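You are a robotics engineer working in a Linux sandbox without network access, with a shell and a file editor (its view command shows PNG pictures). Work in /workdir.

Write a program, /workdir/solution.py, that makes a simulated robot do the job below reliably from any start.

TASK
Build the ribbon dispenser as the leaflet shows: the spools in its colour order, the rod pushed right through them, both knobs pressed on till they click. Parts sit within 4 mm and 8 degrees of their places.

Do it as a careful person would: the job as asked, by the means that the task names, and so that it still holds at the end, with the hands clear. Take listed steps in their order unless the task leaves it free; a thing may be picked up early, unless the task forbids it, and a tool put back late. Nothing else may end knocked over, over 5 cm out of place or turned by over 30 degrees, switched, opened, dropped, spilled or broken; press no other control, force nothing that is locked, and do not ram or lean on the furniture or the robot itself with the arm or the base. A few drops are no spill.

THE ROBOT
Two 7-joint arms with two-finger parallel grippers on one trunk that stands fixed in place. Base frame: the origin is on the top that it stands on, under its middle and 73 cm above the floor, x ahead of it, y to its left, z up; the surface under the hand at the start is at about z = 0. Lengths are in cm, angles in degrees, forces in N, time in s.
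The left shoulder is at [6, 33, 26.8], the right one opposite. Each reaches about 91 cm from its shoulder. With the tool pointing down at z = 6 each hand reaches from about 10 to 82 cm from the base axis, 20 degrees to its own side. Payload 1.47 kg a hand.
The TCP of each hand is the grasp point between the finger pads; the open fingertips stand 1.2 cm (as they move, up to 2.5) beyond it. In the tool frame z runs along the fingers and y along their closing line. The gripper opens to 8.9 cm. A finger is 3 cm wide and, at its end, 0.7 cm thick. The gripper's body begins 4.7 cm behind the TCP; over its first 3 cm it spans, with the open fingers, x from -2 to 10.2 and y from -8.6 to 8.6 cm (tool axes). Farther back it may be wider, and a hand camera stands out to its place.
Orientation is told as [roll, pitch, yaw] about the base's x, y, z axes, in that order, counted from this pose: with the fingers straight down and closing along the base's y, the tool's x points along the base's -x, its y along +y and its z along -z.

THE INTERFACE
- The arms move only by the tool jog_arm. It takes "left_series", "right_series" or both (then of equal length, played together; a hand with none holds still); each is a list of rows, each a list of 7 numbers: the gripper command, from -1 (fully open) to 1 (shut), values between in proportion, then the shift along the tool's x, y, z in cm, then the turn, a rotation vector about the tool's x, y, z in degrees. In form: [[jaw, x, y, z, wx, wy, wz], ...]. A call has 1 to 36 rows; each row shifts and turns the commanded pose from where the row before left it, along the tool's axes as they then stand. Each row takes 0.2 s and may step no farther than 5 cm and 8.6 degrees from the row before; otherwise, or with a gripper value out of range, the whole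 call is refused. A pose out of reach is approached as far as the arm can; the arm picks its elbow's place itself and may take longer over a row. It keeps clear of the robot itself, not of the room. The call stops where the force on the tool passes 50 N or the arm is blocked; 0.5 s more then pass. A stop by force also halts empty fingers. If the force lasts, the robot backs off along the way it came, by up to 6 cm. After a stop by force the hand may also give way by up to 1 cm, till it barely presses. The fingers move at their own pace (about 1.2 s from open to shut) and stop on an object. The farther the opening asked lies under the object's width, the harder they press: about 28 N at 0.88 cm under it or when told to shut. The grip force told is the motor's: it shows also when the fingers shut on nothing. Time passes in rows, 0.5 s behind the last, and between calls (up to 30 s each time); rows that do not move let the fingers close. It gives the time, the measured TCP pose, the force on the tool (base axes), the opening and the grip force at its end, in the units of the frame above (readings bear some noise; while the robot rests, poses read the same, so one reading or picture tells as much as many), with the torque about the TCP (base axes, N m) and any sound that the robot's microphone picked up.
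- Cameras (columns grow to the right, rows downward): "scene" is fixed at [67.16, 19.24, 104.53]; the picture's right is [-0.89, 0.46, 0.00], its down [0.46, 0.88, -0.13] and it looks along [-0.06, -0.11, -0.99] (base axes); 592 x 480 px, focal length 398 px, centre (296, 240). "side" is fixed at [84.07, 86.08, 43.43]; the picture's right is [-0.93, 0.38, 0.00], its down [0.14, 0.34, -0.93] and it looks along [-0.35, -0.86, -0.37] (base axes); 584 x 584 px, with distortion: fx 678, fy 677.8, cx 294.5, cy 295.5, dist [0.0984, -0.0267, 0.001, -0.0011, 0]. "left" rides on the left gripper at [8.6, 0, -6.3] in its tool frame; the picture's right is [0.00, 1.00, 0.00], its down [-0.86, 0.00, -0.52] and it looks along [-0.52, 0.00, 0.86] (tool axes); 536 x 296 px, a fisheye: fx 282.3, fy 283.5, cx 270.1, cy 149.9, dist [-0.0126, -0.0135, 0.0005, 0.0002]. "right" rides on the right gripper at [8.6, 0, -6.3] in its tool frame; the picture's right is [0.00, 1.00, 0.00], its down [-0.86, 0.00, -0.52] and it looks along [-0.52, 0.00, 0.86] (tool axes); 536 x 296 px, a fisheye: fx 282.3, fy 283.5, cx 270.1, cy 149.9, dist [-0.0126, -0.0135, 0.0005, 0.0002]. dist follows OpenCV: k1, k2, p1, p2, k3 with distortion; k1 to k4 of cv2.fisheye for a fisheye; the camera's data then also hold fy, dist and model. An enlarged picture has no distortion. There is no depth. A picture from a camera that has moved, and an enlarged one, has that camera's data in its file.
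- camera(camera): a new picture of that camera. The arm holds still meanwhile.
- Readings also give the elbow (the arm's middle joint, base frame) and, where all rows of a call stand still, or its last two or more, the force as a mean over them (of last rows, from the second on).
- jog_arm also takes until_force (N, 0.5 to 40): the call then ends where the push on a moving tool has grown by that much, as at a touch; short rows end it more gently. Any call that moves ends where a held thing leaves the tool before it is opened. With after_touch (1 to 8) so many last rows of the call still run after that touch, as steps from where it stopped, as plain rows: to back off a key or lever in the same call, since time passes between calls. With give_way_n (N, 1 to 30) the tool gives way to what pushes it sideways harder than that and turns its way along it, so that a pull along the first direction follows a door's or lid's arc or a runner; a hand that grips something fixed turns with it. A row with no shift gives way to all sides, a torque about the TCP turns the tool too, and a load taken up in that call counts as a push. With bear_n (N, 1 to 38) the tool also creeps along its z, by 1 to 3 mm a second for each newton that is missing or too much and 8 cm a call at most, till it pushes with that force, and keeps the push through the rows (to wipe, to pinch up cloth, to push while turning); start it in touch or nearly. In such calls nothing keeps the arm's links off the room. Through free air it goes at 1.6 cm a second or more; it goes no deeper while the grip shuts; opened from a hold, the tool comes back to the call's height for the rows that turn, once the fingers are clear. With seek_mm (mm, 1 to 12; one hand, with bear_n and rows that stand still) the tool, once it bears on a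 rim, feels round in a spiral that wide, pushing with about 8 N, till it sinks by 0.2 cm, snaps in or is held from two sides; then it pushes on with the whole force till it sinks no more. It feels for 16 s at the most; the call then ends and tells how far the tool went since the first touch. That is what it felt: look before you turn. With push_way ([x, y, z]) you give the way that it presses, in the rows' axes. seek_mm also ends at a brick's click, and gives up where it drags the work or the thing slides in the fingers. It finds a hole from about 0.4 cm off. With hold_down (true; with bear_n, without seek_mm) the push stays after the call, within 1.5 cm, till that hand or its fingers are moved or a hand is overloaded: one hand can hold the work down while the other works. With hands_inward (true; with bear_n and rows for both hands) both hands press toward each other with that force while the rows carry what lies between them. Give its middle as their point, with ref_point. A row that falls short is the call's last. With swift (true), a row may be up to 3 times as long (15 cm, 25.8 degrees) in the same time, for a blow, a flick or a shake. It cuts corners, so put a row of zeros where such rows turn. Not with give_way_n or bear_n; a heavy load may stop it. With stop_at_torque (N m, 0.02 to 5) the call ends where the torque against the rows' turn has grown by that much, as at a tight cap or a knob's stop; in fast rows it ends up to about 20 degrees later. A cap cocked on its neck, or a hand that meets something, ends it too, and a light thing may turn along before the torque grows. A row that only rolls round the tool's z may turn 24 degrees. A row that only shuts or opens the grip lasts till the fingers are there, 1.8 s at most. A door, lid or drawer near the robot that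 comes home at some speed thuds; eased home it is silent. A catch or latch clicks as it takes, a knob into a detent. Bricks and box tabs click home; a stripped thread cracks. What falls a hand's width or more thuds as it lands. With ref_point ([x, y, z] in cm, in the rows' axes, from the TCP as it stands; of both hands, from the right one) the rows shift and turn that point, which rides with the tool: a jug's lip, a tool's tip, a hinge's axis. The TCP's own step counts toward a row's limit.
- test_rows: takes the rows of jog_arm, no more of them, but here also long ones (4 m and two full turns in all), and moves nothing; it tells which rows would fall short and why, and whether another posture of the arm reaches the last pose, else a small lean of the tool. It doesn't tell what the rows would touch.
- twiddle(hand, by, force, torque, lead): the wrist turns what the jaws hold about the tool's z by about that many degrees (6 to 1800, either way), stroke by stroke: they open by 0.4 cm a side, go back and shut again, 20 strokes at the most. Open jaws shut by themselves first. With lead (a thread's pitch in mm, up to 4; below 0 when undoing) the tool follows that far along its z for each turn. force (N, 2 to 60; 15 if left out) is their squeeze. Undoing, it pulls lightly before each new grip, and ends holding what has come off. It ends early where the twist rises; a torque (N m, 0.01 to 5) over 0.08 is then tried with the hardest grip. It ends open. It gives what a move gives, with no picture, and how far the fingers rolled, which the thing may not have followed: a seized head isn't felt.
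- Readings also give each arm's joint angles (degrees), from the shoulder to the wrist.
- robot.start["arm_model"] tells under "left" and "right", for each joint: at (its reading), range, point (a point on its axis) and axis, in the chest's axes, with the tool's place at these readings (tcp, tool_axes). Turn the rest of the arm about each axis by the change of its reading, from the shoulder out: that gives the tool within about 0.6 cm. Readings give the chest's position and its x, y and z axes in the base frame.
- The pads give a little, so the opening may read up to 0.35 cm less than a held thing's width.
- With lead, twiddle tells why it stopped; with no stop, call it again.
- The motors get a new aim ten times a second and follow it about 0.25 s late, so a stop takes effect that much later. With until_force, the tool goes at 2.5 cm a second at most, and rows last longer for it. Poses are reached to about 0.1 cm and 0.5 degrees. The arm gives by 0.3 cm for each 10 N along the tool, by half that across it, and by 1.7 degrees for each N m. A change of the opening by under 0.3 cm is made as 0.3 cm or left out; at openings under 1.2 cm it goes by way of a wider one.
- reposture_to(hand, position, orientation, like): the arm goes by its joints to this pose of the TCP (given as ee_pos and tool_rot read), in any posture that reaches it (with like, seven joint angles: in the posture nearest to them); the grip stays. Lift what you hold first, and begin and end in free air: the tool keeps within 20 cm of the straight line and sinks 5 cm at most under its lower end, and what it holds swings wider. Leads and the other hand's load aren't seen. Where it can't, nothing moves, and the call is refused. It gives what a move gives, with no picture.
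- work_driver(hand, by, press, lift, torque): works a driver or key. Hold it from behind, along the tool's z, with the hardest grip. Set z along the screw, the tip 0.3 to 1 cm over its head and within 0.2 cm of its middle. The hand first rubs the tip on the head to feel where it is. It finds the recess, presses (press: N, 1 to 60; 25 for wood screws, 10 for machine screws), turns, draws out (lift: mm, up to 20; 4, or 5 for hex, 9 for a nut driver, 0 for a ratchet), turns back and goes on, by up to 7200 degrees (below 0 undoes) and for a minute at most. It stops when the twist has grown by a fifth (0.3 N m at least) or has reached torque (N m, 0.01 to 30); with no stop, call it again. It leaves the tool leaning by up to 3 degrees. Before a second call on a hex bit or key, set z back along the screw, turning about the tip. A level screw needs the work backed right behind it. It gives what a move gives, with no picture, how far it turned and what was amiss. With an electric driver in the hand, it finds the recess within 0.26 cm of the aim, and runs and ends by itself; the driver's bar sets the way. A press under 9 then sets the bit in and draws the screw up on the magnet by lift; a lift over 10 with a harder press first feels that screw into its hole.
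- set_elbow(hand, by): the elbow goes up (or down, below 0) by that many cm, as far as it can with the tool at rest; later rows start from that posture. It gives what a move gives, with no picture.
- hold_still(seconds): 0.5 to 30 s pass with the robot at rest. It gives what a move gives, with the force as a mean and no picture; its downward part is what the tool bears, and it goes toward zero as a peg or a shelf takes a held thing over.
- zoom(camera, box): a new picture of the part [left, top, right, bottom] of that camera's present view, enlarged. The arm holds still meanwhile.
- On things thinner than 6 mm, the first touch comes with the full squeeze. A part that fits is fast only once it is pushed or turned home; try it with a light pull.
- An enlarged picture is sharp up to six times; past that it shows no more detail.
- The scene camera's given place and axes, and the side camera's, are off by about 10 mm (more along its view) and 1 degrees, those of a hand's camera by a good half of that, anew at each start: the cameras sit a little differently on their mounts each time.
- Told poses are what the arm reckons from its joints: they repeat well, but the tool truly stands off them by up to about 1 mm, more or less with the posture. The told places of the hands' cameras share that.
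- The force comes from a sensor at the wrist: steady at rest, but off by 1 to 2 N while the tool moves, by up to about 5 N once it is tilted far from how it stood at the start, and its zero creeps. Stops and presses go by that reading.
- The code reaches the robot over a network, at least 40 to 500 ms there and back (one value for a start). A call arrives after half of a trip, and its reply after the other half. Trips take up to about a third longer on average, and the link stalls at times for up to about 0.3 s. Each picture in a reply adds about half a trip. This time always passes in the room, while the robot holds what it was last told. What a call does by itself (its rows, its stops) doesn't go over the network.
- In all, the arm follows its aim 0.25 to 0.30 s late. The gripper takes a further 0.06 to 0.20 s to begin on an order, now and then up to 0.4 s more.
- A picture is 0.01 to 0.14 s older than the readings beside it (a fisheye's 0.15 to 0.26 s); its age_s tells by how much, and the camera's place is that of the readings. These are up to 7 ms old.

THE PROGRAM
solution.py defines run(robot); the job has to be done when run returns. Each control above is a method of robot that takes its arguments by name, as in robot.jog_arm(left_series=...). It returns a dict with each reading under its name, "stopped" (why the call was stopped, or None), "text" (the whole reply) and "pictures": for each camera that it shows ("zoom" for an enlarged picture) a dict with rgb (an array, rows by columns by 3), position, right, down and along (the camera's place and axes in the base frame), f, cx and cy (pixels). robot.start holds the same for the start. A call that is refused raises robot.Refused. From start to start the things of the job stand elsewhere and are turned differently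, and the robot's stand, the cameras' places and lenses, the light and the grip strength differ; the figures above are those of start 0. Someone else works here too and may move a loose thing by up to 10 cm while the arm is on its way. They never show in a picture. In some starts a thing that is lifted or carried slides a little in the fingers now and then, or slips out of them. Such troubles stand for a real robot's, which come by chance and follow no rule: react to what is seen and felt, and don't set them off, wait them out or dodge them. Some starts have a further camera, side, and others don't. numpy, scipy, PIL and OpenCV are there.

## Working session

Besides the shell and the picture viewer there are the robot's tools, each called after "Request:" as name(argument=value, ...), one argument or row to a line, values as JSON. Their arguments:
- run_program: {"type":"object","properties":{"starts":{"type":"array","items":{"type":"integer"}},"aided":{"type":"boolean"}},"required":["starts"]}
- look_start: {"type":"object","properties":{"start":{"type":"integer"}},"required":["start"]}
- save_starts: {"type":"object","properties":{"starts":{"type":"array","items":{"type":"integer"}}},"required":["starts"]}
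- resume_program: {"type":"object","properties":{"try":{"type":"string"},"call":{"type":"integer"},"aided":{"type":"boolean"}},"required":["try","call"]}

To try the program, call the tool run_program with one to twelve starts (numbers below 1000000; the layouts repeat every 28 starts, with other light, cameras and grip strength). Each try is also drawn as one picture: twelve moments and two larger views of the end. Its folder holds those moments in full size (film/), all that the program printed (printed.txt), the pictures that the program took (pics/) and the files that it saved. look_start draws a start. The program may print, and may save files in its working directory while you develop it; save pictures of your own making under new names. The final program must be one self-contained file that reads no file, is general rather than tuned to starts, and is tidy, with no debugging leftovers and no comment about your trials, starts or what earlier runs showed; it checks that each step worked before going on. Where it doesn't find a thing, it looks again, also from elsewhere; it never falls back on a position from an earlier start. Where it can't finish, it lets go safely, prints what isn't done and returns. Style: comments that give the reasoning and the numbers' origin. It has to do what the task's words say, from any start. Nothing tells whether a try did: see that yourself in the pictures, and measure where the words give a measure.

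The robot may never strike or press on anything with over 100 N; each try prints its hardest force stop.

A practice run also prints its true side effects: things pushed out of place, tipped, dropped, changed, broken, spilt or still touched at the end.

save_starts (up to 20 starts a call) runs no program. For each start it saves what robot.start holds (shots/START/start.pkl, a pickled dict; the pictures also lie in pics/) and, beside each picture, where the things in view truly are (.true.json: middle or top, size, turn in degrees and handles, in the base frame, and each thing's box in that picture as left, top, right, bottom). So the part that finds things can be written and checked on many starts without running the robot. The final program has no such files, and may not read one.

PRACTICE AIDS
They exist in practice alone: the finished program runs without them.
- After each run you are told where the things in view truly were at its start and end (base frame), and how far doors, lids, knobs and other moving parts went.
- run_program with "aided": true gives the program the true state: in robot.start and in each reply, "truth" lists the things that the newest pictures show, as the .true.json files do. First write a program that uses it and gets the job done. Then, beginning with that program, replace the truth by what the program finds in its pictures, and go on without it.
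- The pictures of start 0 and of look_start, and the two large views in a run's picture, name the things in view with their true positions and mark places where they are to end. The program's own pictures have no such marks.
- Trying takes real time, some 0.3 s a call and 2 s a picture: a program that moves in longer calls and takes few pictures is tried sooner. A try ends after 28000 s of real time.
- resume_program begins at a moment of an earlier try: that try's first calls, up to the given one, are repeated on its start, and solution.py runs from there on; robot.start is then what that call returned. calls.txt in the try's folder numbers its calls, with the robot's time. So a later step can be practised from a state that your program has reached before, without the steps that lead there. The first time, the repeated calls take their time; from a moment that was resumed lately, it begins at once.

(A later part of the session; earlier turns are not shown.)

```bash
cd /workdir && cat src/e_hand.py src/f_plan.py
```

```text
# --------------------------------------------------------------------------------------------------
# One arm with its gripper and its camera
# --------------------------------------------------------------------------------------------------

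FULL_OPENING = 8.9
TOOL_AT_ZERO = np.diag([-1.0, 1.0, -1.0])             # the tool's axes where its angles read zero
FINGERS_DOWN = pose(axes=np.diag([1.0, -1.0, -1.0]))  # the camera on the +x side, the fingers closing along y


class Mishap(Exception):
    """A step didn't go as planned; it may be tried again."""


class Lost(Exception):
    """The job can't be finished."""


def fingertip(opening):
    """How far the fingertips stand beyond the TCP: they swing on 5.5 cm links, from 1.2 cm (open) to 2.5."""
    return np.sqrt(5.5 ** 2 - (opening / 2 - 0.9) ** 2) - 3.0


@functools.cache
def gripper_shape(opening):
    shape, half, tip = Shape(), opening / 2, fingertip(opening)
    for side in (-1, 1):
        shape.solid((-1.5, side * half, tip - 4.0), (1.5, side * (half + 0.7), tip))            # finger
        shape.solid((-0.9, side * half, tip - 4.0), (0.9, side * (half + 1.25), tip - 0.9))     # its backing
        shape.solid((-1.5, side * half, tip - 6.0), (1.5, side * (half + 3.0), tip - 3.6))      # knuckle
        shape.solid((-1.5, side * 2.0, -9.5), (1.5, side * (6.4 + half / 2), tip - 5.9))        # links
    shape.solid((-2.0, -5.2, -7.7), (2.0, 5.2, -4.7))                                           # palm
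    shape.solid((-3.8, -5.2, -16.0), (3.8, 5.2, -7.7))                                          # body
    shape.solid((-6.0, -2.0, -12.5), (-3.8, 2.0, -8.0))                                         # box on its back
    shape.solid((7.0, -1.4, -9.0), (10.6, 1.4, -5.2))                                           # camera
    return shape


@functools.cache
def finger_screen(opening):
    """The fingers as they hide things from the hand's camera, a little larger than they are."""
    shape, half, tip = Shape(), opening / 2, fingertip(opening)
    for side in (-1, 1):
        shape.solid((-1.7, side * half, -5), (1.7, side * (half + 1.0), tip + 0.2))
        shape.solid((-1.3, side * half, -5), (1.3, side * (half + 1.5), tip - 0.7))
    return shape


class Hand:
    def __init__(self, robot, side):
        self.robot, self.side = robot, side
        self.opening, self.grey, self.clicks, self.bumps = FULL_OPENING, (0, 0), 0, 0
        self.load = None  # what it holds, posed in the tool's axes
        self.base = None  # the base's pose as this arm reckons it: the two differ by a mm or so
        self.read(robot.start)
        self.aim = self.tool
        self.lens = robot.camera(camera=side)["pictures"][side]
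        self.mount = self.told_mount = inverse(self.tool) @ told_camera(self.lens)

        self.model = model = {name: np.array(robot.start["arm_model"][side][name])
                              for name in ("at", "point", "axis", "tcp", "tool_axes")}
        self.chest = pose(robot.start["chest position"], np.transpose(robot.start["chest axes"]))
        shoulder, elbow, wrist = model["point"][[1, 3, 5]]
        self.shoulder = apply(self.chest, shoulder)
        self.upper_arm, self.forearm = np.linalg.norm(elbow - shoulder), np.linalg.norm(wrist - elbow)
        self.elbow_offset = np.linalg.norm(np.cross(elbow - shoulder, model["axis"][2]))
        self.hand_length = abs((model["tcp"] - wrist) @ model["axis"][6])
        self.wrist_offset = np.linalg.norm(np.cross(model["tcp"] - wrist, model["axis"][6]))
        self.roll_sense = -np.sign((model["tcp"] - wrist) @ model["axis"][6])

    def read(self, reply):
        reading = {name[len(self.side) + 1:]: value for name, value in reply.items() if name.startswith(self.side)}
        axes = Rotation.from_euler("xyz", reading["tool_rot"], degrees=True).as_matrix() @ TOOL_AT_ZERO
        self.tool = pose(reading["ee_pos"], axes)
        self.width, self.force = reading["width"], np.array(reading["contact_force"])
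        self.joints, self.elbow = np.array(reading["joint angles"]), np.array(reading["elbow"])
        self.clicks += bool(re.search(r"heard:.*(snap|click)", reply["text"]))

    @property
    def holding(self):
        """Told to go 1 cm under a part's width, empty fingers get there."""
        return self.width > self.opening + 0.4

    # ---- The arm's geometry

    def bearing(self, tool):
        return heading(tool[:3, 3] - self.shoulder)

    def lean_and_roll(self, tool):
        """The tool's lean off the vertical as a rotation vector, and its roll from the middle of the wrist's range."""
        lean = unit(np.cross(-Z, tool[:3, 2])) * angle_between(-Z, tool[:3, 2])
        return lean, (heading((turn(-lean) @ tool)[:3, 0]) - self.bearing(tool) + 180) % 360 - 180

    def posture(self, tool, swivel=0):
        """The arm's spine from the shoulder to the gripper, with the elbow swung that far out of its highest place.

        None where the elbow would be folded up or stretched straight.
        """
        down = tool[:3, 2]
        top = tool[:3, 3] - self.hand_length * down
        along = top - self.shoulder
        for _ in range(3):  # the wrist stands off the tool's axis on the side that the forearm comes from
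            wrist = top - self.wrist_offset * unit(along - (along @ down) * down)
            span, line = np.linalg.norm(wrist - self.shoulder), unit(wrist - self.shoulder)
            part = (span ** 2 + self.upper_arm ** 2 - self.forearm ** 2) / (2 * span)
            bend = (np.cos(np.radians(swivel)) * unit(Z - line[2] * line)
                    + np.sin(np.radians(swivel)) * unit(line[0] * Y - line[1] * X))
            elbow = self.shoulder + part * line + np.sqrt(max(self.upper_arm ** 2 - part ** 2, 0)) * bend
            along = wrist - elbow
        if not 17 < span < self.upper_arm + self.forearm - 1.0:
            return None
        upper = unit(elbow - self.shoulder)
        crank = elbow + self.elbow_offset * unit((line @ upper) * upper - line)  # the upper arm's axis ends here
        return np.array([self.shoulder, crank, elbow, wrist, top, tool[:3, 3] - 16 * down])

    def swivel(self):
        """How far the elbow now stands out of its highest place."""
        spines = {swivel: self.posture(self.tool, swivel) for swivel in range(-90, 91, 5)}
        return min(spines, key=lambda swivel: abs(swivel) if spines[swivel] is None
                   else np.linalg.norm(spines[swivel][2] - self.elbow))

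    def lean_back(self, spine):
        """How far the upper arm stands out behind the shoulder, where a wall may be."""
        return (self.shoulder - spine[1]) @ unit((spine[3] - self.shoulder) * (1, 1, 0))

    def reaches(self, tool):
        """Whether it gets there with the wrist neither straight nor flipped, and 20 degrees off its last stop."""
        spine = self.posture(tool)
        if spine is None or self.lean_back(spine) > 12:
            return False
        elbow, wrist, top = spine[2:5]
        return (angle_between(wrist - elbow, tool[:3, 2]) > 32 and angle_between(top - wrist, tool[:3, 0]) < 155
                and unit(top - wrist) @ (unit(wrist - self.shoulder) + Z) > -0.3)

    def raised(self, tool, height):
        """The pose lifted to that height at least, and drawn in where that takes it out of reach."""
        tool = shift(z=max(height - tool[2, 3], 0)) @ tool
        nearer = (pose(step * unit((self.shoulder - tool[:3, 3]) * (1, 1, 0))) @ tool for step in range(20))
        return next((tool for tool in nearer if self.posture(tool) is not None), tool)

    def reckon(self, joints):
        """The elbow's place and the tool's pose at these joint angles."""
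        frames = [self.chest]
        for point, axis, angle in zip(self.model["point"], self.model["axis"], joints - self.model["at"]):
            frames.append(frames[-1] @ pose(point) @ turn(unit(axis), angle) @ pose(-point))
        return apply(frames[3], self.model["point"][3]), frames[-1] @ pose(self.model["tcp"], self.model["tool_axes"].T)

    def between(self, start, end, step):
        """Poses from start to end, rolling the way round that stays within the wrist's range."""
        (lean0, roll0), (lean1, roll1) = self.lean_and_roll(start), self.lean_and_roll(end)
        near_stop = np.sign(self.roll_sense * self.joints[6])  # at half a turn, only the joint tells which side
        roll0, roll1 = (roll + 360 * near_stop if roll * near_stop < -165 and abs(self.joints[6]) > 120 else roll
                        for roll in (roll0, roll1))
        first = np.r_[start[:3, 3], lean0, roll0 + self.bearing(start)]
        change = np.r_[end[:3, 3], lean1, roll1 + self.bearing(end)] - first
        turning = np.linalg.norm(change[3:6]) + abs(change[6])
        count = int(np.ceil(max(np.linalg.norm(change[:3]) / step, turning / min(8, 6 * step), 1)))
        states = first + np.arange(1, count + 1)[:, None] / count * change
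        return [pose(state[:3]) @ turn(state[3:6]) @ turn(Z, state[6]) @ FINGERS_DOWN for state in states]

    # ---- Moving

    def jog(self, steps, **options):
        jaw = float(np.clip(1 - 2 * self.opening / FULL_OPENING, -1, 1))
        rows = [[jaw, *map(float, step)] for step in steps]
        for first in range(0, len(rows), 36):
            reply = self.robot.jog_arm(**{self.side + "_series": rows[first:first + 36]}, **options)
            self.read(reply)
            if reply["stopped"]:
                break
        # Rows count from the commanded pose, round which the tool scatters by 0.4 mm. So that pose is reckoned
        # from the rows and only drawn towards the reading, unless a stop has set it anew.
        self.aim = functools.reduce(np.matmul, map(nudge, steps), self.aim)
        distance, angle = apart(self.aim, self.tool)
        share = 1 if reply["stopped"] or distance > 0.25 or angle > 1 else 0.35
        self.aim = self.aim @ nudge(share * difference(self.aim, self.tool))
        return reply

    def path(self, targets, step):
        poses = [self.aim]
        for target in targets:
            poses += self.between(poses[-1], target, step)
        return poses

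    def steps_to(self, targets, step):
        poses = self.path(targets, step)
        return [difference(a, b) for a, b in zip(poses, poses[1:])]

    def move(self, *targets, step=3.0):
        """Through free air, step cm to a row."""
        reply = self.jog(self.steps_to(targets, step))
        if not reply["stopped"] and apart(self.tool, targets[-1])[0] > 0.25:  # it began bent by a push
            reply = self.jog(self.steps_to(targets[-1:], step))
        distance, angle = apart(self.tool, targets[-1])
        self.bumps += bool(reply["stopped"] and not self.load)
        if reply["stopped"] or distance > 1 or angle > 3:
            trouble = Lost if self.bumps > 2 else Mishap  # something unseen stands in the way
            raise trouble(f"the {self.side} arm fell short: {reply['stopped'] or 'out of reach'}")

    def settle(self, target, lever):
        """Goes by the readings till points as far as lever from the TCP are within 0.8 mm sideways.

        The joints stick in small steps and then jump, so each new try takes a run-up.
        """
        self.move(target, step=1.0)
        for _ in range(4):
            if np.hypot(np.linalg.norm((self.tool - target)[:2, 3]), lever * np.radians(apart(self.tool, target)[1])) < 0.08:
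                break
            self.move(shift(0.06, 0.06, 0.6) @ target @ turn(Z, 1.5), target, step=0.3)

    def feel(self, *targets, force, step=0.3):
        """Towards the targets; True if the push grew by force on the way. Short steps keep the overshoot small."""
        stopped = self.jog(self.steps_to(targets, step), until_force=force)["stopped"]
        if stopped and "force" not in stopped:
            raise Mishap(f"the {self.side} arm fell short: {stopped}")
        return bool(stopped)

    def press(self, force, floor):
        """From a light touch: pushes down up to the force, the TCP's height floor or a click, and eases off.

        The arm gives mostly in its shoulder, by 0.4 mm a newton. Aimed straight down it would therefore also
        shove outward and drag the loose mat; so it aims round the shoulder and yields to what pushes sideways.
        """
        rest, clicks, aim = self.force, self.clicks, self.tool[:3, 3]
        out = self.tool[:3, 3] - self.shoulder
        way = np.r_[out[:2] * out[2] / (out[:2] @ out[:2]), -1]
        for _ in range(14):
            push = self.force - rest
            if push[2] > force - 1 or self.tool[2, 3] < floor or self.clicks > clicks:
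                break
            step = way * np.clip(0.04 * (force - push[2]), 0.08, 0.12 + force / 250) + np.r_[0.015 * push[:2], 0]
            aim = aim + step
            if self.jog([np.r_[step @ self.tool[:3, :3], 0, 0, 0]])["stopped"]:
                return
            log('   press', self.tool[:3, 3], self.force)
        self.jog([np.r_[(self.tool[:3, 3] - aim) @ self.tool[:3, :3] / 2, 0, 0, 0]] * 2)
        log('   eased', self.tool[:3, 3], self.force)
        self.aim = self.tool

    def reposture(self, miss):
        """With the tool at rest, to the posture near by that brings miss(joints, elbow) nearest to zero."""
        def misses(joints):
            elbow, tool = self.reckon(joints)
            return np.r_[difference(self.tool, tool), miss(joints, elbow)]

        angles = Rotation.from_matrix(self.tool[:3, :3] @ TOOL_AT_ZERO).as_euler("xyz", degrees=True)
        before = self.joints
        self.read(self.robot.reposture_to(hand=self.side, position=self.tool[:3, 3].tolist(), orientation=angles.tolist(),
                                          like=least_squares(misses, self.joints).x.tolist()))
        self.aim = self.tool
        log('  repostured', self.side, before, self.joints, self.elbow)

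    def swing_elbow(self, swivel):
        """In short stages, since the joints' straight way leads the tool astray."""
        now = self.swivel()
        if abs(swivel - now) > 5 and self.posture(self.tool) is not None:
            stages = np.linspace(now, swivel, int(abs(swivel - now) / 21) + 2)[1:]
            for spine in [self.posture(self.tool, stage) for stage in stages]:
                if spine is not None:
                    self.reposture(lambda joints, elbow: 0.2 * (elbow - spine[2]))

    def untwist(self):
        """Takes the roll out of the upper arm, in stages as well; not where that would lean it back."""
        spine = self.posture(self.tool)
        if abs(self.joints[2]) > 20 and spine is not None and self.lean_back(spine) < 7:
            for roll in np.linspace(self.joints[2], 0, int(abs(self.joints[2]) / 28) + 2)[1:]:
                self.reposture(lambda joints, elbow: 0.05 * (joints[2] - roll))

    def set_opening(self, opening):
        self.opening = opening
        self.jog(np.zeros((3, 6)))

    # ---- Looking

    def look(self, points=None):
        """The camera's whole view, or an enlarged one round the points."""
        self.read(self.robot.hold_still(seconds=0.5))  # a picture is up to 0.26 s older than its readings
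        if points is None:
            picture = self.robot.camera(camera=self.side)["pictures"][self.side]
        else:
            local = apply(inverse(self.tool @ self.mount), points)
            local[:, 2] = np.maximum(local[:, 2], 0.1)
            box = square_round(lens_pixels(self.lens, local), self.lens)
            picture = self.robot.zoom(camera=self.side, box=box)["pictures"]["zoom"]
        # The camera's axes are told more finely than the tool's angles.
        self.tool = pose(self.tool[:3, 3], (told_camera(picture) @ inverse(self.told_mount))[:3, :3])
        fingers = Thing(finger_screen(round(self.width, 1)), self.tool)
        return View(picture, self.tool @ self.mount, self.tool, [fingers], self.grey)


def square_round(pixels, picture):
    """A square box within the picture round those pixels that it holds, for six times enlargement at most."""
    size = np.array(picture["rgb"].shape[1::-1])
    pixels = np.clip(pixels, 0, size)
    half = np.clip(np.ptp(pixels, axis=0).max() / 2 + 4, size.max() / 12, size.min() / 2)
    middle = np.clip((pixels.min(0) + pixels.max(0)) / 2, half, size - half)
    return [int(value) for value in (*(middle - half), *(middle + half))]
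# --------------------------------------------------------------------------------------------------
# The kinds of part: how each may lie, and how it can be held
# --------------------------------------------------------------------------------------------------

@dataclasses.dataclass(eq=False)
class Grasp:
    tool: np.ndarray  # in the part's axes
    width: float
    cost: float


@dataclasses.dataclass(eq=False)
class Kind:
    shape: Shape
    flips: list        # half turns that leave the part as it was
    spin_axis: object  # the axis about which it is round, if any
    rests: list        # how it may lie on a flat top
    leanings: list     # how it may lie against something
    grasps: list
    hover: float       # how far over its place it hangs for the last look: just clear of what it goes in or on
    caught: float      # from this height down, its place holds it from all sides
    play: float = 0.35  # how far beside its place it may then be seen


def across(point, width, lean, beside, below, cost=0.0):
    """From above, closing along the part's x and leaning towards +y; with the camera to the -y and the +y side.

    The corners of the 3 cm pads reach by beside to the -y side of the point, and by below under it.
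    """
    tip = np.add(point, (0, 1.5 * np.cos(np.radians(lean)) - beside, 1.5 * np.sin(np.radians(lean)) - below))
    tool = pose(tip) @ turn(X, -lean) @ shift(z=fingertip(width))
    return [Grasp(tool @ turn(Z, side) @ FINGERS_DOWN, width, cost) for side in (-90, 90)]


def grasps(point, width, *ways):
    return [grasp for way in ways for grasp in across(point, width, *way)]


def lengthwise(point, length, depth):
    """For a part that lies on its -y side: from straight above, closing along its z."""
    return [Grasp(pose(point) @ turn(Y, 90) @ grasp.tool, length, 3) for grasp in across(0 * Z, length, 90, depth, 1.5)]


def half_turns(*axes):
    return [np.eye(4)] + [turn(axis, 180) for axis in axes]


def all_round(height, tilts, step, sweep=360, spins=(0,)):
    return [turn(Z, yaw) @ shift(z=height) @ turn(X, tilt) @ turn(Y, spin)
            for tilt in tilts for spin in spins for yaw in np.arange(0, sweep, step)]


# Spools stand 0.56 cm apart, too near for a finger, so they go in by their rims. The pads end short of the
# neighbour, 1.46 cm aside, and of the base, 1.5 cm below. Leaning grasps reach farther. Those that end within the
# part's own thickness take it off a flat top after a fall: to stand it up or, from straight above, to lay it elsewhere.
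SPOOLS = Kind(
    SPOOL, half_turns(Z), Y, all_round(0.9, [90], 360) + all_round(2.5, [0], 10, 180), all_round(2.2, range(15, 90, 15), 15),
    grasps((0, 0, 0), 5.0, (0, 1.1, 0.85), (15, 1.15, 1.2), (30, 1.2, 1.25), (42, 1.2, 1.25, 1), (42, 2.0, 1.0),
           (55, 2.0, 1.0), (32, 0.7, 1.25, 2), (42, 0.7, 1.25, 4), (90, 0.65, 1.5)), hover=1.6, caught=0.6)
# Plates stand as near to the spools, so they too are held by their edges.
PLATES = Kind(
    PLATE, half_turns(Z), None, all_round(0.3, [90], 10) + all_round(3.5, [0], 10, 180),
    all_round(1.5, (45, 70), 15, spins=range(0, 360, 30)),
    grasps((0, 0, 0), 5.6, (0, 0.9, 1.1), (20, 1.2, 1.25), (35, 1.6, 1.25), (32, 0.12, 1.3, 2), (42, 0.12, 1.3, 4),
           (90, 0.12, 1.5)) + lengthwise((0, 0, 0.15), 6.3, 0.12), hover=2.0, caught=0.9)
# The pads stay 0.4 cm behind the handle's face, so that it can go right up to the plate.
RODS = Kind(
    ROD, half_turns(), Y, all_round(0.9, [1.1], 1.5), all_round(2, (-10, -5, 5, 10), 1.5),
    grasps((0, 1.9, 0), 1.8, (0, 1.5, 1.15), (0, 1.5, 0.65, 1)), hover=1.0, caught=0.4, play=0.25)
# The bar is held off its middle, so that the camera looks down on one of its holes.
BARS = Kind(
    BAR, half_turns(X, Y, Z), None, all_round(0.5, [0], 2, 180) + all_round(0.8, [0], 2, 180, [90]),
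    all_round(1.5, (6, 12), 2, spins=(0, 90)), grasps((0, 3.5, 0), 1.6, (0, 1.5, 0.3))[1:], hover=2.4, caught=1.2)
KNOBS = Kind(
    KNOB, half_turns(), Z, [pose()] + all_round(0.9, [90], 15) + all_round(1.7, [180], 360), all_round(1, (40, 140), 30),
    grasps((0, 0, 0.7), 1.8, (0, 1.5, 0.45), (32, 0.7, 1.05, 2), (42, 0.7, 1.2, 4), (90, 0.65, 1.5))[1:]
    + lengthwise((0, 0, 0.85), 1.7, 0.65), hover=1.4, caught=0.52)


class Part(Thing):
    """Its frame is None while it is held or lost.

    In the base's axes are its seat, its home, where it first lay, and the side from which its seat is best seen.
    """

    def __init__(self, kind, name, seat, open_side, paint=None):
        super().__init__(kind.shape, None)
        self.kind, self.name, self.seat, self.open_side, self.home = kind, name, seat, open_side, None
        self.paint, self.done = paint or kind.shape.paint, False

    def alike(self, frame):
        """The poses that leave the part looking the same as in this one."""
        frames, axis = [frame @ flip for flip in self.kind.flips], self.kind.spin_axis
        if axis is None:
            return frames
        if axis is Y:  # count the spins from the one that has z on top
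            frames = [frame @ turn(Y, np.degrees(np.arctan2(frame[2, 0], frame[2, 2]))) for frame in frames]
        return [frame @ turn(axis, spin) for frame in frames for spin in range(0, 360, 5 if axis is Y else 15)]

    def nearest_alike(self, frame, other):
        """Of the poses alike to frame, the one that is turned least from the other."""
        frames, axis = [frame @ flip for flip in self.kind.flips], self.kind.spin_axis
        if axis is not None:
            frames = [pose(frame[:3, 3]) @ swing(other[:3, :3] @ axis, frame[:3, :3] @ axis) @ pose(axes=other[:3, :3])
                      for frame in frames]
        return min(frames, key=lambda frame: apart(frame, other)[1])

    def off(self, frame, goal):
        """How far any of its painted points lies beside its place at the goal, and how far over it."""
        offsets = apply(frame, self.shape.painted) - apply(self.nearest_alike(goal, frame), self.shape.painted)
        return np.linalg.norm(offsets[:, :2], axis=1).max(), offsets[:, 2].max()


def parts_in_order(colours):
    """The leaflet's steps: the spools one after the other, the end plates, the rod, the guide bar, the knobs."""
    ends = ((-1, "first"), (1, "second"))
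    return [*[Part(SPOOLS, f"{colour} spool", shift(0, (place - 4.5) * POCKET_PITCH, AXLE_Z), Y, colour)
              for place, colour in enumerate(colours)],
            *[Part(PLATES, f"{name} end plate", shift(0, end * SLOT_Y, AXLE_Z), end * Y) for end, name in ends],
            Part(RODS, "rod", shift(0, SLOT_Y + 0.3, AXLE_Z), -Y),
            Part(BARS, "guide bar", shift(PIN_X, 0, COLLAR + 0.5), X),
            *[Part(KNOBS, f"{name} knob", shift(PIN_X, end * PIN_Y, COLLAR + 1), X) for end, name in ends]]
```

```bash
cd /workdir && cat src/g_bench.py src/h_find.py
```

```text
# --------------------------------------------------------------------------------------------------
# The bench: what stands where, and how the hands get about among it
# --------------------------------------------------------------------------------------------------

PARK_HEIGHT = 38     # the fingertips then clear the leaflet's top edge, 26 cm up, by a hand's width
LINK_RADIUS = 5.3    # of the arm's links and joints
SWIVELS = spread(45, 15)  # of the elbow, out of its highest place


class Bench:
    def __init__(self, robot):
        self.robot = robot
        self.hands = [Hand(robot, side) for side in ("left", "right")]
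        self.away = set()  # the parked hands
        self.base, self.ground, self.leaflet, self.holders, self.parts = Thing(BASE, None), [], [], [], []

    def things(self, *but):
        return [thing for thing in [self.base, *self.leaflet, *self.holders, *self.parts]
                if thing.frame is not None and thing not in but]

    def move_base(self, change):
        """The base has turned out to lie elsewhere; so then does the mat, with all that is on it."""
        for thing in self.ground + self.things(*self.leaflet):
            thing.frame = change @ thing.frame
        for hand in self.hands:
            hand.base = change @ hand.base

    def nearest_hand(self, point):
        return min(self.hands, key=lambda hand: np.linalg.norm(point - hand.shoulder))

    def yaws(self, *turns):
        """Headings that are counted from the base's."""
        return heading(self.base.frame[:3, 0]) + np.array(turns)

    # ---- Room to move

    def room(self, tool, opening, *but):
        """How near the gripper comes to anything."""
        skin = apply(tool, gripper_shape(round(opening, 1)).skin)
        return min((thing.distance(skin) for thing in self.ground + self.things(*but)), default=2)

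    def elbow_room(self, hand, tool, swivel):
        """How near the arm comes to the leaflet, the one tall thing on the bench; 2 cm are ample."""
        spine = hand.posture(tool, swivel)
        if spine is None:
            return -LINK_RADIUS
        spine = np.linspace(spine[:-1], spine[1:], 20).reshape(-1, 3)
        return min((thing.distance(spine, LINK_RADIUS + 2) - LINK_RADIUS for thing in self.leaflet), default=2)

    def arm_fits(self, hand, tool):
        return any(self.elbow_room(hand, tool, swivel) > 0.6 for swivel in sorted(SWIVELS, key=abs))

    def passes(self, hand, tool):
        if hand.load:  # with room for it to slide down in the fingers
            skin = apply(tool @ hand.load.frame, hand.load.shape.skin) - Z
            if min(thing.distance(skin) for thing in self.ground + self.things()) < 0.7:
                return False
        return self.room(tool, max(hand.width, hand.opening)) > 1.0 and self.arm_fits(hand, tool)

    def route(self, hand, target):
        """Up, across and down again, no higher than it takes to clear everything; None if no height does."""
        for height in np.arange(min(hand.tool[2, 3], target[2, 3]), PARK_HEIGHT + 5):
            ends = [hand.raised(tool, height) for tool in (hand.tool, target)]
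            if all(self.passes(hand, tool) for tool in hand.between(*ends, 1.5)):
                return ends
        return None

    def follow(self, hand, targets):
        """Moves through the targets in stretches, between which the elbow is put in order.

        Left to itself it wanders, in the end to the wall behind. So it is kept straight up or, where the upper
        arm may graze the leaflet, steered step by step.
        """
        poses, done = hand.path(targets, 3.5), 0
        rooms = np.array([[self.elbow_room(hand, tool, swivel) for swivel in SWIVELS] for tool in poses])
        tight = (rooms.min(1) < 1) & (rooms.max(1) > -LINK_RADIUS)
        for index, steer in enumerate([*tight[1:], False]):
            if index > done and (steer or index in (done + 9, len(poses) - 1)):
                hand.move(*poses[done + 1:index + 1], step=2.0 if hand.load else 3.6)
                done = index
            if steer:
                self.steer_elbow(hand, rooms[index], rooms[index + 1:][tight[index + 1:]].min(0))
            elif index == done and not tight[index] and self.passes(hand, hand.tool):
                hand.untwist()

    def steer_elbow(self, hand, here, ahead):
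        """To the swivel with the most room, both ahead and on the elbow's way to it; of equal ones a near, small one."""
        now = hand.swivel()
        on_the_way = [here[(SWIVELS - now) * (SWIVELS - swivel) <= 0].min() for swivel in SWIVELS]
        hand.swing_elbow(SWIVELS[np.argmax(np.minimum(ahead, on_the_way) - (abs(SWIVELS - now) + 2 * abs(SWIVELS)) / 600)])

    def travel(self, hand, target, alone=True, descend=True):
        """Brings the hand to the target or over it; the other hand makes way first."""
        for other in self.hands:
            if alone and other is not hand:
                self.park(other)
        ends = self.route(hand, target)
        if ends is None:
            raise Mishap(f"no free way for the {hand.side} hand")
        self.away.discard(hand)
        self.follow(hand, ends + [target] * descend)

    def park(self, hand):
        """Out to its own side, clear of the other arm and of the scene camera's view, with the upper arm upright."""
        if hand not in self.away:
            spot = hand.shoulder[:2] + (42, 17 * np.sign(hand.shoulder[1]))
            target = shift(*spot, PARK_HEIGHT) @ FINGERS_DOWN
            ends = self.route(hand, target) if self.leaflet else None
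            self.follow(hand, ends or [shift(z=PARK_HEIGHT - hand.tool[2, 3]) @ hand.tool, target])
            self.away.add(hand)

    def go_and_see(self, hand, point, yaws, pitches, distance, alone=True):
        """Takes the first of these stands that has room, with the point in the middle of the picture. False if none."""
        for pitch, yaw in itertools.product(pitches, yaws):
            tool = turn(Z, yaw) @ turn(Y, pitch) @ FINGERS_DOWN
            tool = pose(point - apply(tool @ hand.mount, distance * Z), tool[:3, :3])
            hand.opening = FULL_OPENING
            if hand.reaches(tool) and self.arm_fits(hand, tool) and self.room(tool, FULL_OPENING) > 1.5:
                if self.route(hand, tool):
                    self.travel(hand, tool, alone)
                    return True
        return False

    # ---- The hands' cameras

    def calibrate(self, hand):
        """Finds how the camera sits on its mount, and the base's exact pose, from views of the base all round."""
        fits, base = [], self.base.frame
        for y, roll, pitch, distance in ((6, 0, -10, 27), (8, 0, 0, 19), (8, -80, 0, 19), (-6, -40, -20, 19),
                                         (-6, 70, 0, 19), (8, 60, 20, 19), (10, 110, 0, 21), (10, -30, -20, 21)):
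            spot = apply(base, (1.5, y, 0))
            if len(fits) == 6 or not self.go_and_see(hand, spot, [heading(spot - hand.shoulder) + roll], [pitch], distance):
                continue
            view = hand.look(apply(base, grid((-4, 7), (y - 7, y + 7), [0])) if fits else None)
            view.grey = hand.grey = mat_hue(view, base)
            # The scene camera is up to 4 cm off; two views of a hand's camera disagree by up to 2 cm.
            spins, reach, step = ([0], 2.2, 0.2) if fits else (spread(3, 1.5), 4.5, 0.3)
            offsets = grid(spread(reach, step), spread(reach, step), spread(reach / 1.5, 2.5 * step))
            fit = best_fit(BASE, [base @ turn(Z, spin) for spin in spins], offsets, [view], (1, 1, 1, 1, 1, 2),
                           self.leaflet, blur=0.2)
            log(' view', fit.quality, difference(pose(), fit.frame))
            if fit.quality > 0.45:
                fits.append(fit)
                base = pose(fit.point) @ turn(Z, heading(fit.frame[:3, 0]))
        if len(fits) < 4:
            raise Mishap(f"the {hand.side} camera doesn't see the base")
        height = self.touch(hand, apply(base, (4.0, 3.0, 0)))  # pictures tell it to 3 mm only

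        def misses(values):
            hand.base, residuals = shift(*values[6:8], height) @ turn(Z, values[8]), [values[:6]]
            for view, local, pixels, normals, weights, _ in (fit.matches[0] for fit in fits):
                view.camera = view.tool @ hand.told_mount @ nudge(values[:6])
                residuals.append(weights * ((view.project(apply(hand.base, local)) - pixels) * normals).sum(1))
            return np.concatenate(residuals)

        values = np.r_[np.zeros(6), base[:2, 3], heading(base[:3, 0])]
        for _ in range(3):  # with the views in agreement, edges that lie close together are told apart anew
            values = least_squares(misses, values, loss="soft_l1", f_scale=1.0).x
            misses(values)
            fits = [Fit(BASE, hand.base, [fit.matches[0][0]], (0.003, 0.003, 0.003, 0.01, 0.01, 0.01),
                        self.leaflet, reach=0.06) for fit in fits]
        hand.mount = hand.told_mount @ nudge(values[:6])
        for thing in [self.base, *self.ground]:
            thing.frame = hand.base
        log('calib', hand.side, values.round(3).tolist(), height, [round(float(f.quality), 2) for f in fits])

    def touch(self, hand, spot):
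        """The height of the surface near the spot, as the fingertips feel it."""
        hand.opening = 1.8
        tool = pose(spot + fingertip(hand.opening) * Z) @ turn(Z, heading(spot - hand.shoulder)) @ FINGERS_DOWN
        self.travel(hand, shift(z=2) @ tool)
        if not hand.feel(shift(z=-2) @ tool, force=4, step=0.15):
            raise Mishap(f"the {hand.side} hand doesn't feel the base")
        height = hand.tool[2, 3] - fingertip(hand.width)
        hand.move(shift(z=4) @ tool)
        return height
# --------------------------------------------------------------------------------------------------
# Finding the base, the leaflet and the parts
# --------------------------------------------------------------------------------------------------

CELL = 10  # of a search: within it a part looks much the same from the camera
OVER_THE_MAT = grid(range(-3, 20, CELL), range(-35, 36, CELL), [-BASE_HEIGHT])
ROUND_THE_MAT = grid(range(-21, 20, CELL), range(-45, 46, CELL), [-BASE_HEIGHT])
RIBBON_BAND = np.vstack([apply(turn(Y, spin), grid([2.31], spread(0.35, 0.35), [0])) for spin in range(0, 360, 10)])
SEEN = 0.4  # a fit of this quality is no chance: true ones have 0.55 to 0.85, false ones under 0.3


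def read_order(view, board):
    """The colours in the leaflet's drawing from above, from the rod's tip to its handle; None if they aren't plain."""
    swatch = grid([0], spread(0.15, 0.15), spread(0.8, 0.4))
    paper, *colours = (view.colour(apply(board, spots))
                       for spots in [LEAFLET_PAPER, *[swatch + spot for spot in LEAFLET_SPOOLS]])
    if any(colour is None for colour in [paper, *colours]):
        return None
    names = name_ribbons(colours - paper + (0.85, 0, 0), list(RIBBONS))  # paper is that much brighter than the mat
    return list(names.values()) if len(names) == len(colours) else None


class Finder(Bench):
    def __init__(self, robot):
        super().__init__(robot)
        self.scene_fix = None  # from the scene camera's told pose to its true one

    # ---- Views

    def overview(self):
        """The scene camera's view with the hands out of it, pieced together three times as large."""
        for hand in self.hands:
            self.park(hand)
        whole = self.robot.camera(camera="scene")["pictures"]["scene"]
        third = np.array(whole["rgb"].shape[1::-1]) / 3
        boxes = [np.r_[np.floor(third * tile), np.ceil(third * tile + third - 0.01)] for tile in np.ndindex(3, 3)]
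        zooms = [self.robot.zoom(camera="scene", box=box.astype(int).tolist())["pictures"]["zoom"] for box in boxes]
        return View(mosaic(whole, zooms, 3), told_camera(whole))

    def high_views(self):
        """The hands' views from a height that is safe while nothing is known yet."""
        for aside, hand in itertools.product((5, 25), self.hands):
            self.away.discard(hand)
            hand.move(shift(55, aside * np.sign(hand.shoulder[1]), PARK_HEIGHT) @ FINGERS_DOWN)
            view = hand.look()
            self.park(hand)
            yield view

    def sweep(self):
        """The hands' views of the mat, piece by piece."""
        for x, y in itertools.product((12, -4), (-27, 0, 27)):
            spot = apply(self.base.frame, (x, y, 0))
            hand = self.nearest_hand(spot)
            if self.go_and_see(hand, spot, self.yaws(0, 45, -45, 180), (-20, -30, 0), 34):
                yield hand.look()

    def surveys(self):
        """New views to search in. The scene camera's also tells whether the base or the leaflet has been moved."""
        if self.scene_fix is not None:
            view = self.overview()
            view.camera = self.scene_fix @ view.camera
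            base = self.see_base(view, 0.01)
            if base.quality > SEEN and max(np.divide(apart(base.frame, self.base.frame), (0.25, 0.7))) > 1:
                self.move_base(base.frame @ inverse(self.base.frame))
            self.see_leaflet(view, self.leaflet[0].frame)
            yield view
        yield from self.sweep()

    # ---- The base and the leaflet

    def see_base(self, view, doubt):
        """The base in the scene camera's view, whose height and tilt may be off by doubt cm and degrees."""
        fits = []
        for guess in filter(None, (self.base, find_base(view))):
            frames = [pose(step * unit(guess.point - view.eye)) @ guess.frame @ turn(Z, spin)
                      for step in spread(4 * doubt, 1) for spin in spread(1, 0.5)]
            fits.append(best_fit(BASE, frames, grid(spread(0.8, 0.1), spread(0.8, 0.1), [0]), [view],
                                 (1, 1, 2 * doubt, doubt, doubt, 1), self.things(self.base), blur=0.1))
        fit = max(fits, key=lambda fit: fit.quality)
        view.grey = mat_hue(view, fit.frame)
        return fit

    def set_leaflet(self, board, doubt=0):
        """While its place is in doubt, it stands in the way at all the corners of that range."""
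        offsets = np.unique(grid((-doubt, doubt), (-doubt, doubt), [doubt / 2]), axis=0)
        self.leaflet = [Thing(shape, pose(offset) @ frame) for offset in offsets
                        for shape, frame in ((LEAFLET, board), (LEAFLET_FOOT, board @ LEAFLET_TO_FOOT))]

    def see_leaflet(self, view, guess):
        fit = best_fit(LEAFLET, [guess], grid(*[spread(2, 0.4)] * 3), [view], (1, 1, 1, 0.5, 0.5, 2), blur=0.25,
                       pivot=pose(guess[:3, 3]))
        log('leaflet', fit.quality, fit.point)
        fit = fit if fit.quality > SEEN else find_leaflet(view)
        if fit:
            self.set_leaflet(fit.frame)
        return fit

    def colour_order(self, views, board):
        """As the leaflet shows it in these views, or else from near by."""
        def close_views():
            spot = apply(board, LEAFLET_SPOOLS[4])
            for hand in self.hands:
                if self.go_and_see(hand, spot, [heading(board[:3, 1]) + yaw for yaw in (-90, 90)], (15, 0), 32):
                    yield hand.look()

        for view in itertools.chain(views, close_views()):
            if (fit := self.see_leaflet(view, board)) and (colours := read_order(view, fit.frame)):
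                return colours
        raise Mishap("the leaflet can't be read")

    # ---- The first survey

    def take_stock(self):
        view = self.overview()
        self.base.frame, board = (self.roughly(find, view) for find in (find_base, find_leaflet))
        self.ground = [Thing(shape, self.base.frame) for shape in (MAT, TABLE)]
        self.set_leaflet(board, doubt=2.5)  # as far as the scene camera's told pose may lead astray
        self.calibrate(self.hands[0])

        seen, views = self.see_base(view, 1), []
        log('align', seen.quality, difference(self.base.frame, seen.frame))
        if seen.quality > SEEN:
            self.scene_fix = self.base.frame @ inverse(seen.frame)
            view.camera, board, views = self.scene_fix @ view.camera, self.scene_fix @ board, [view]
        self.parts = parts_in_order(self.colour_order(views, board))
        self.calibrate(self.hands[1])

        wanted = [RACK, RACK, PLATE_STAND, ROD_RESTS]
        for view in itertools.chain(views, self.sweep()):
            wanted = [holder for holder in wanted if not self.find_holder(view, holder)]
            self.find_loose_parts(view)
            if not wanted:
                break

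    def roughly(self, find, view):
        for fit in filter(None, map(find, itertools.chain([view], self.high_views()))):
            return fit.frame
        raise Mishap("the base or the leaflet is nowhere to be seen")

    def find_holder(self, view, holder):
        """Notes the holder, and the parts that its slots are seen to hold; False if it isn't in view."""
        def contents(block):
            slots = [Thing(holder.part, block.frame @ pose(slot)) for slot in holder.slots]
            return [Fit(slot.shape, slot.frame, [view], (0.1, 0.1, 0.02, 0.3, 0.3, 1),
                        [*self.things(), block, *[other for other in slots if other is not slot]]) for slot in slots]

        fits = self.search(view, holder.filled, all_round(0, [0], 2.5, holder.sweep), OVER_THE_MAT, "beech")
        log('holder', [(round(float(f.quality), 2), f.point) for f in fits[:2]])
        if not fits:
            return False
        # A rack fits nearly as well one slot farther on, but then an end slot is empty.
        self.holders.append(max((Thing(holder.shape, fit.frame) for fit in fits),
                                key=lambda block: sum(fit.quality for fit in contents(block))))
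        fits = [fit for fit in contents(self.holders[-1]) if fit.quality > SEEN]
        log('  slots', [round(float(f.quality), 2) for f in fits])
        parts = [part for part in self.parts if part.shape is holder.part and part.frame is None]
        pairs = zip(parts, fits)
        if holder is RACK:
            paints = {part.paint: part for part in parts}
            mat = view.colour(apply(self.holders[-1].frame, grid((-4.5, 4.5), spread(9, 1), [0])))[0]
            colours = [view.colour(apply(fit.frame, RIBBON_BAND), fits + self.holders) - (mat, 0, 0) for fit in fits]
            pairs = [(paints[name], fits[index]) for index, name in name_ribbons(colours, list(paints)).items()]
        for part, fit in pairs:
            part.frame, part.home = fit.frame, inverse(self.base.frame) @ fit.frame
        return True

    def find_loose_parts(self, view):
        for part in self.parts:
            if part.kind in (BARS, KNOBS) and part.frame is None:
                upright = [rest for rest in part.kind.rests if rest[2, 2] > 0.99]
                for fit in self.search(view, part.shape, upright, OVER_THE_MAT, part.paint)[:1]:
                    part.frame, part.home = fit.frame, inverse(self.base.frame) @ fit.frame
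                    log('loose', part.name, fit.quality, fit.point)

    # ---- Searching

    def search(self, view, shape, lies, cells, paint):
        """Where the shape is seen to lie in one of these ways, apart from all that is known; the surest first."""
        view.discount(self.things())
        offsets = grid(spread(CELL / 2 + 0.1, 0.3), spread(CELL / 2 + 0.1, 0.3), [0]) @ self.base.frame[:3, :3].T
        likely, fits = [], []
        for cell in cells:
            cell = self.base.frame @ pose(cell)
            if view.shows(cell[:3, 3] + offsets).any():
                likely += scan(shape, [cell @ lie for lie in lies], offsets, [view], 0.18, paint=paint, peaks=2)[:20]
        for _, frame in sorted(likely, key=lambda entry: -entry[0]):
            if len(fits) < 8 and sum(apart(frame, fit.frame)[0] < 1.5 for fit in fits) < 2 and self.vacant(shape, frame):
                fits.append(Fit(shape, frame, [view], (0.3, 0.3, 0.03, 0.3, 0.3, 4), self.things(), 0.3, pose(frame[:3, 3])))
        view.discount([])
        log('  search', [round(float(f.quality), 2) for f in fits])
        return sorted((fit for fit in fits if fit.quality > SEEN), key=lambda fit: -fit.quality)

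    def vacant(self, shape, frame):
        """Whether it may lie there: no known part takes up a good share of its room."""
        skin = apply(frame, some_of(shape.skin, 60))
        return all(np.mean(part.distances(skin) < 0.1) < 0.35 for part in self.parts if part.frame is not None)

    def examine(self, part, guess, ray=None):
        """Looks from three sides whether the part is about there, or some way along the ray; notes how it lies."""
        bounds, skin = part.shape.bounds, some_of(part.shape.skin, 60)
        centre, views = apply(guess, bounds.centre), []
        hand = self.nearest_hand(centre)
        for roll in (-80, 0, 80):
            yaws = [heading(centre - hand.shoulder) + share * roll for share in (1, 0.5, 1.5)]
            if self.go_and_see(hand, centre, yaws, (0, -20, -40), 19 + 1.2 * bounds.half.max()):
                views.append(hand.look(surroundings(apply(guess, skin), 2)))
        if len(views) < 2:
            return False
        frames = [pose(centre, (self.base.frame @ lie)[:3, :3]) @ pose(-bounds.centre)
                  for lie in part.kind.rests + part.kind.leanings]
        frames = [frame for frame in frames if Thing(part.shape, guess).distances(apply(frame, skin)).max() < 1.2]
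        depths = spread(0.9, 0.3)[:, None] * Z if ray is None else spread(2.7, 0.3)[:, None] * unit(ray)
        offsets = (grid(spread(0.6, 0.2), spread(0.6, 0.2), [0]) + depths[:, None]).reshape(-1, 3)
        fit = best_fit(part.shape, [guess, *frames], offsets, views, (0.5, 0.5, 0.5, 10, 10, 10), self.things(), tries=5)
        log('examine', part.name, fit.quality, difference(self.base.frame, fit.frame))
        colours = [view.colour(apply(fit.frame, part.shape.painted), [fit, *self.things()]) for view in views]
        hue, slack = PAINTS[part.paint]
        log('   colours', colours)
        if (fit.quality < SEEN or not self.vacant(part.shape, fit.frame)
                or all(colour is None or np.linalg.norm(colour[1:] - hue) > slack + 0.12 for colour in colours)):
            return False
        part.frame = fit.frame
        return True

    def locate(self, part):
        """Finds a part that may have been moved or have fallen."""
        kind, last, part.frame, tried = part.kind, part.frame, None, []
        if last is not None and self.examine(part, last):
            return
        for count, view in enumerate(self.surveys()):
            for lies, paint in ((kind.rests, part.paint), (kind.leanings, part.paint), (kind.rests, None)):
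                for fit in self.search(view, part.shape, lies, ROUND_THE_MAT, paint)[:3]:
                    if all(apart(fit.frame, other)[0] > 1.5 for other in tried):
                        tried.append(fit.frame)
                        if self.examine(part, fit.frame, fit.point - view.eye):
                            return
            # Between its neighbours, little of it shows from far.
            if count == 0 and any(self.examine(part, self.base.frame @ place)
                                  for place in (part.seat, part.home) if place is not None):
                return
        raise Lost(f"the {part.name} is nowhere to be seen")
```

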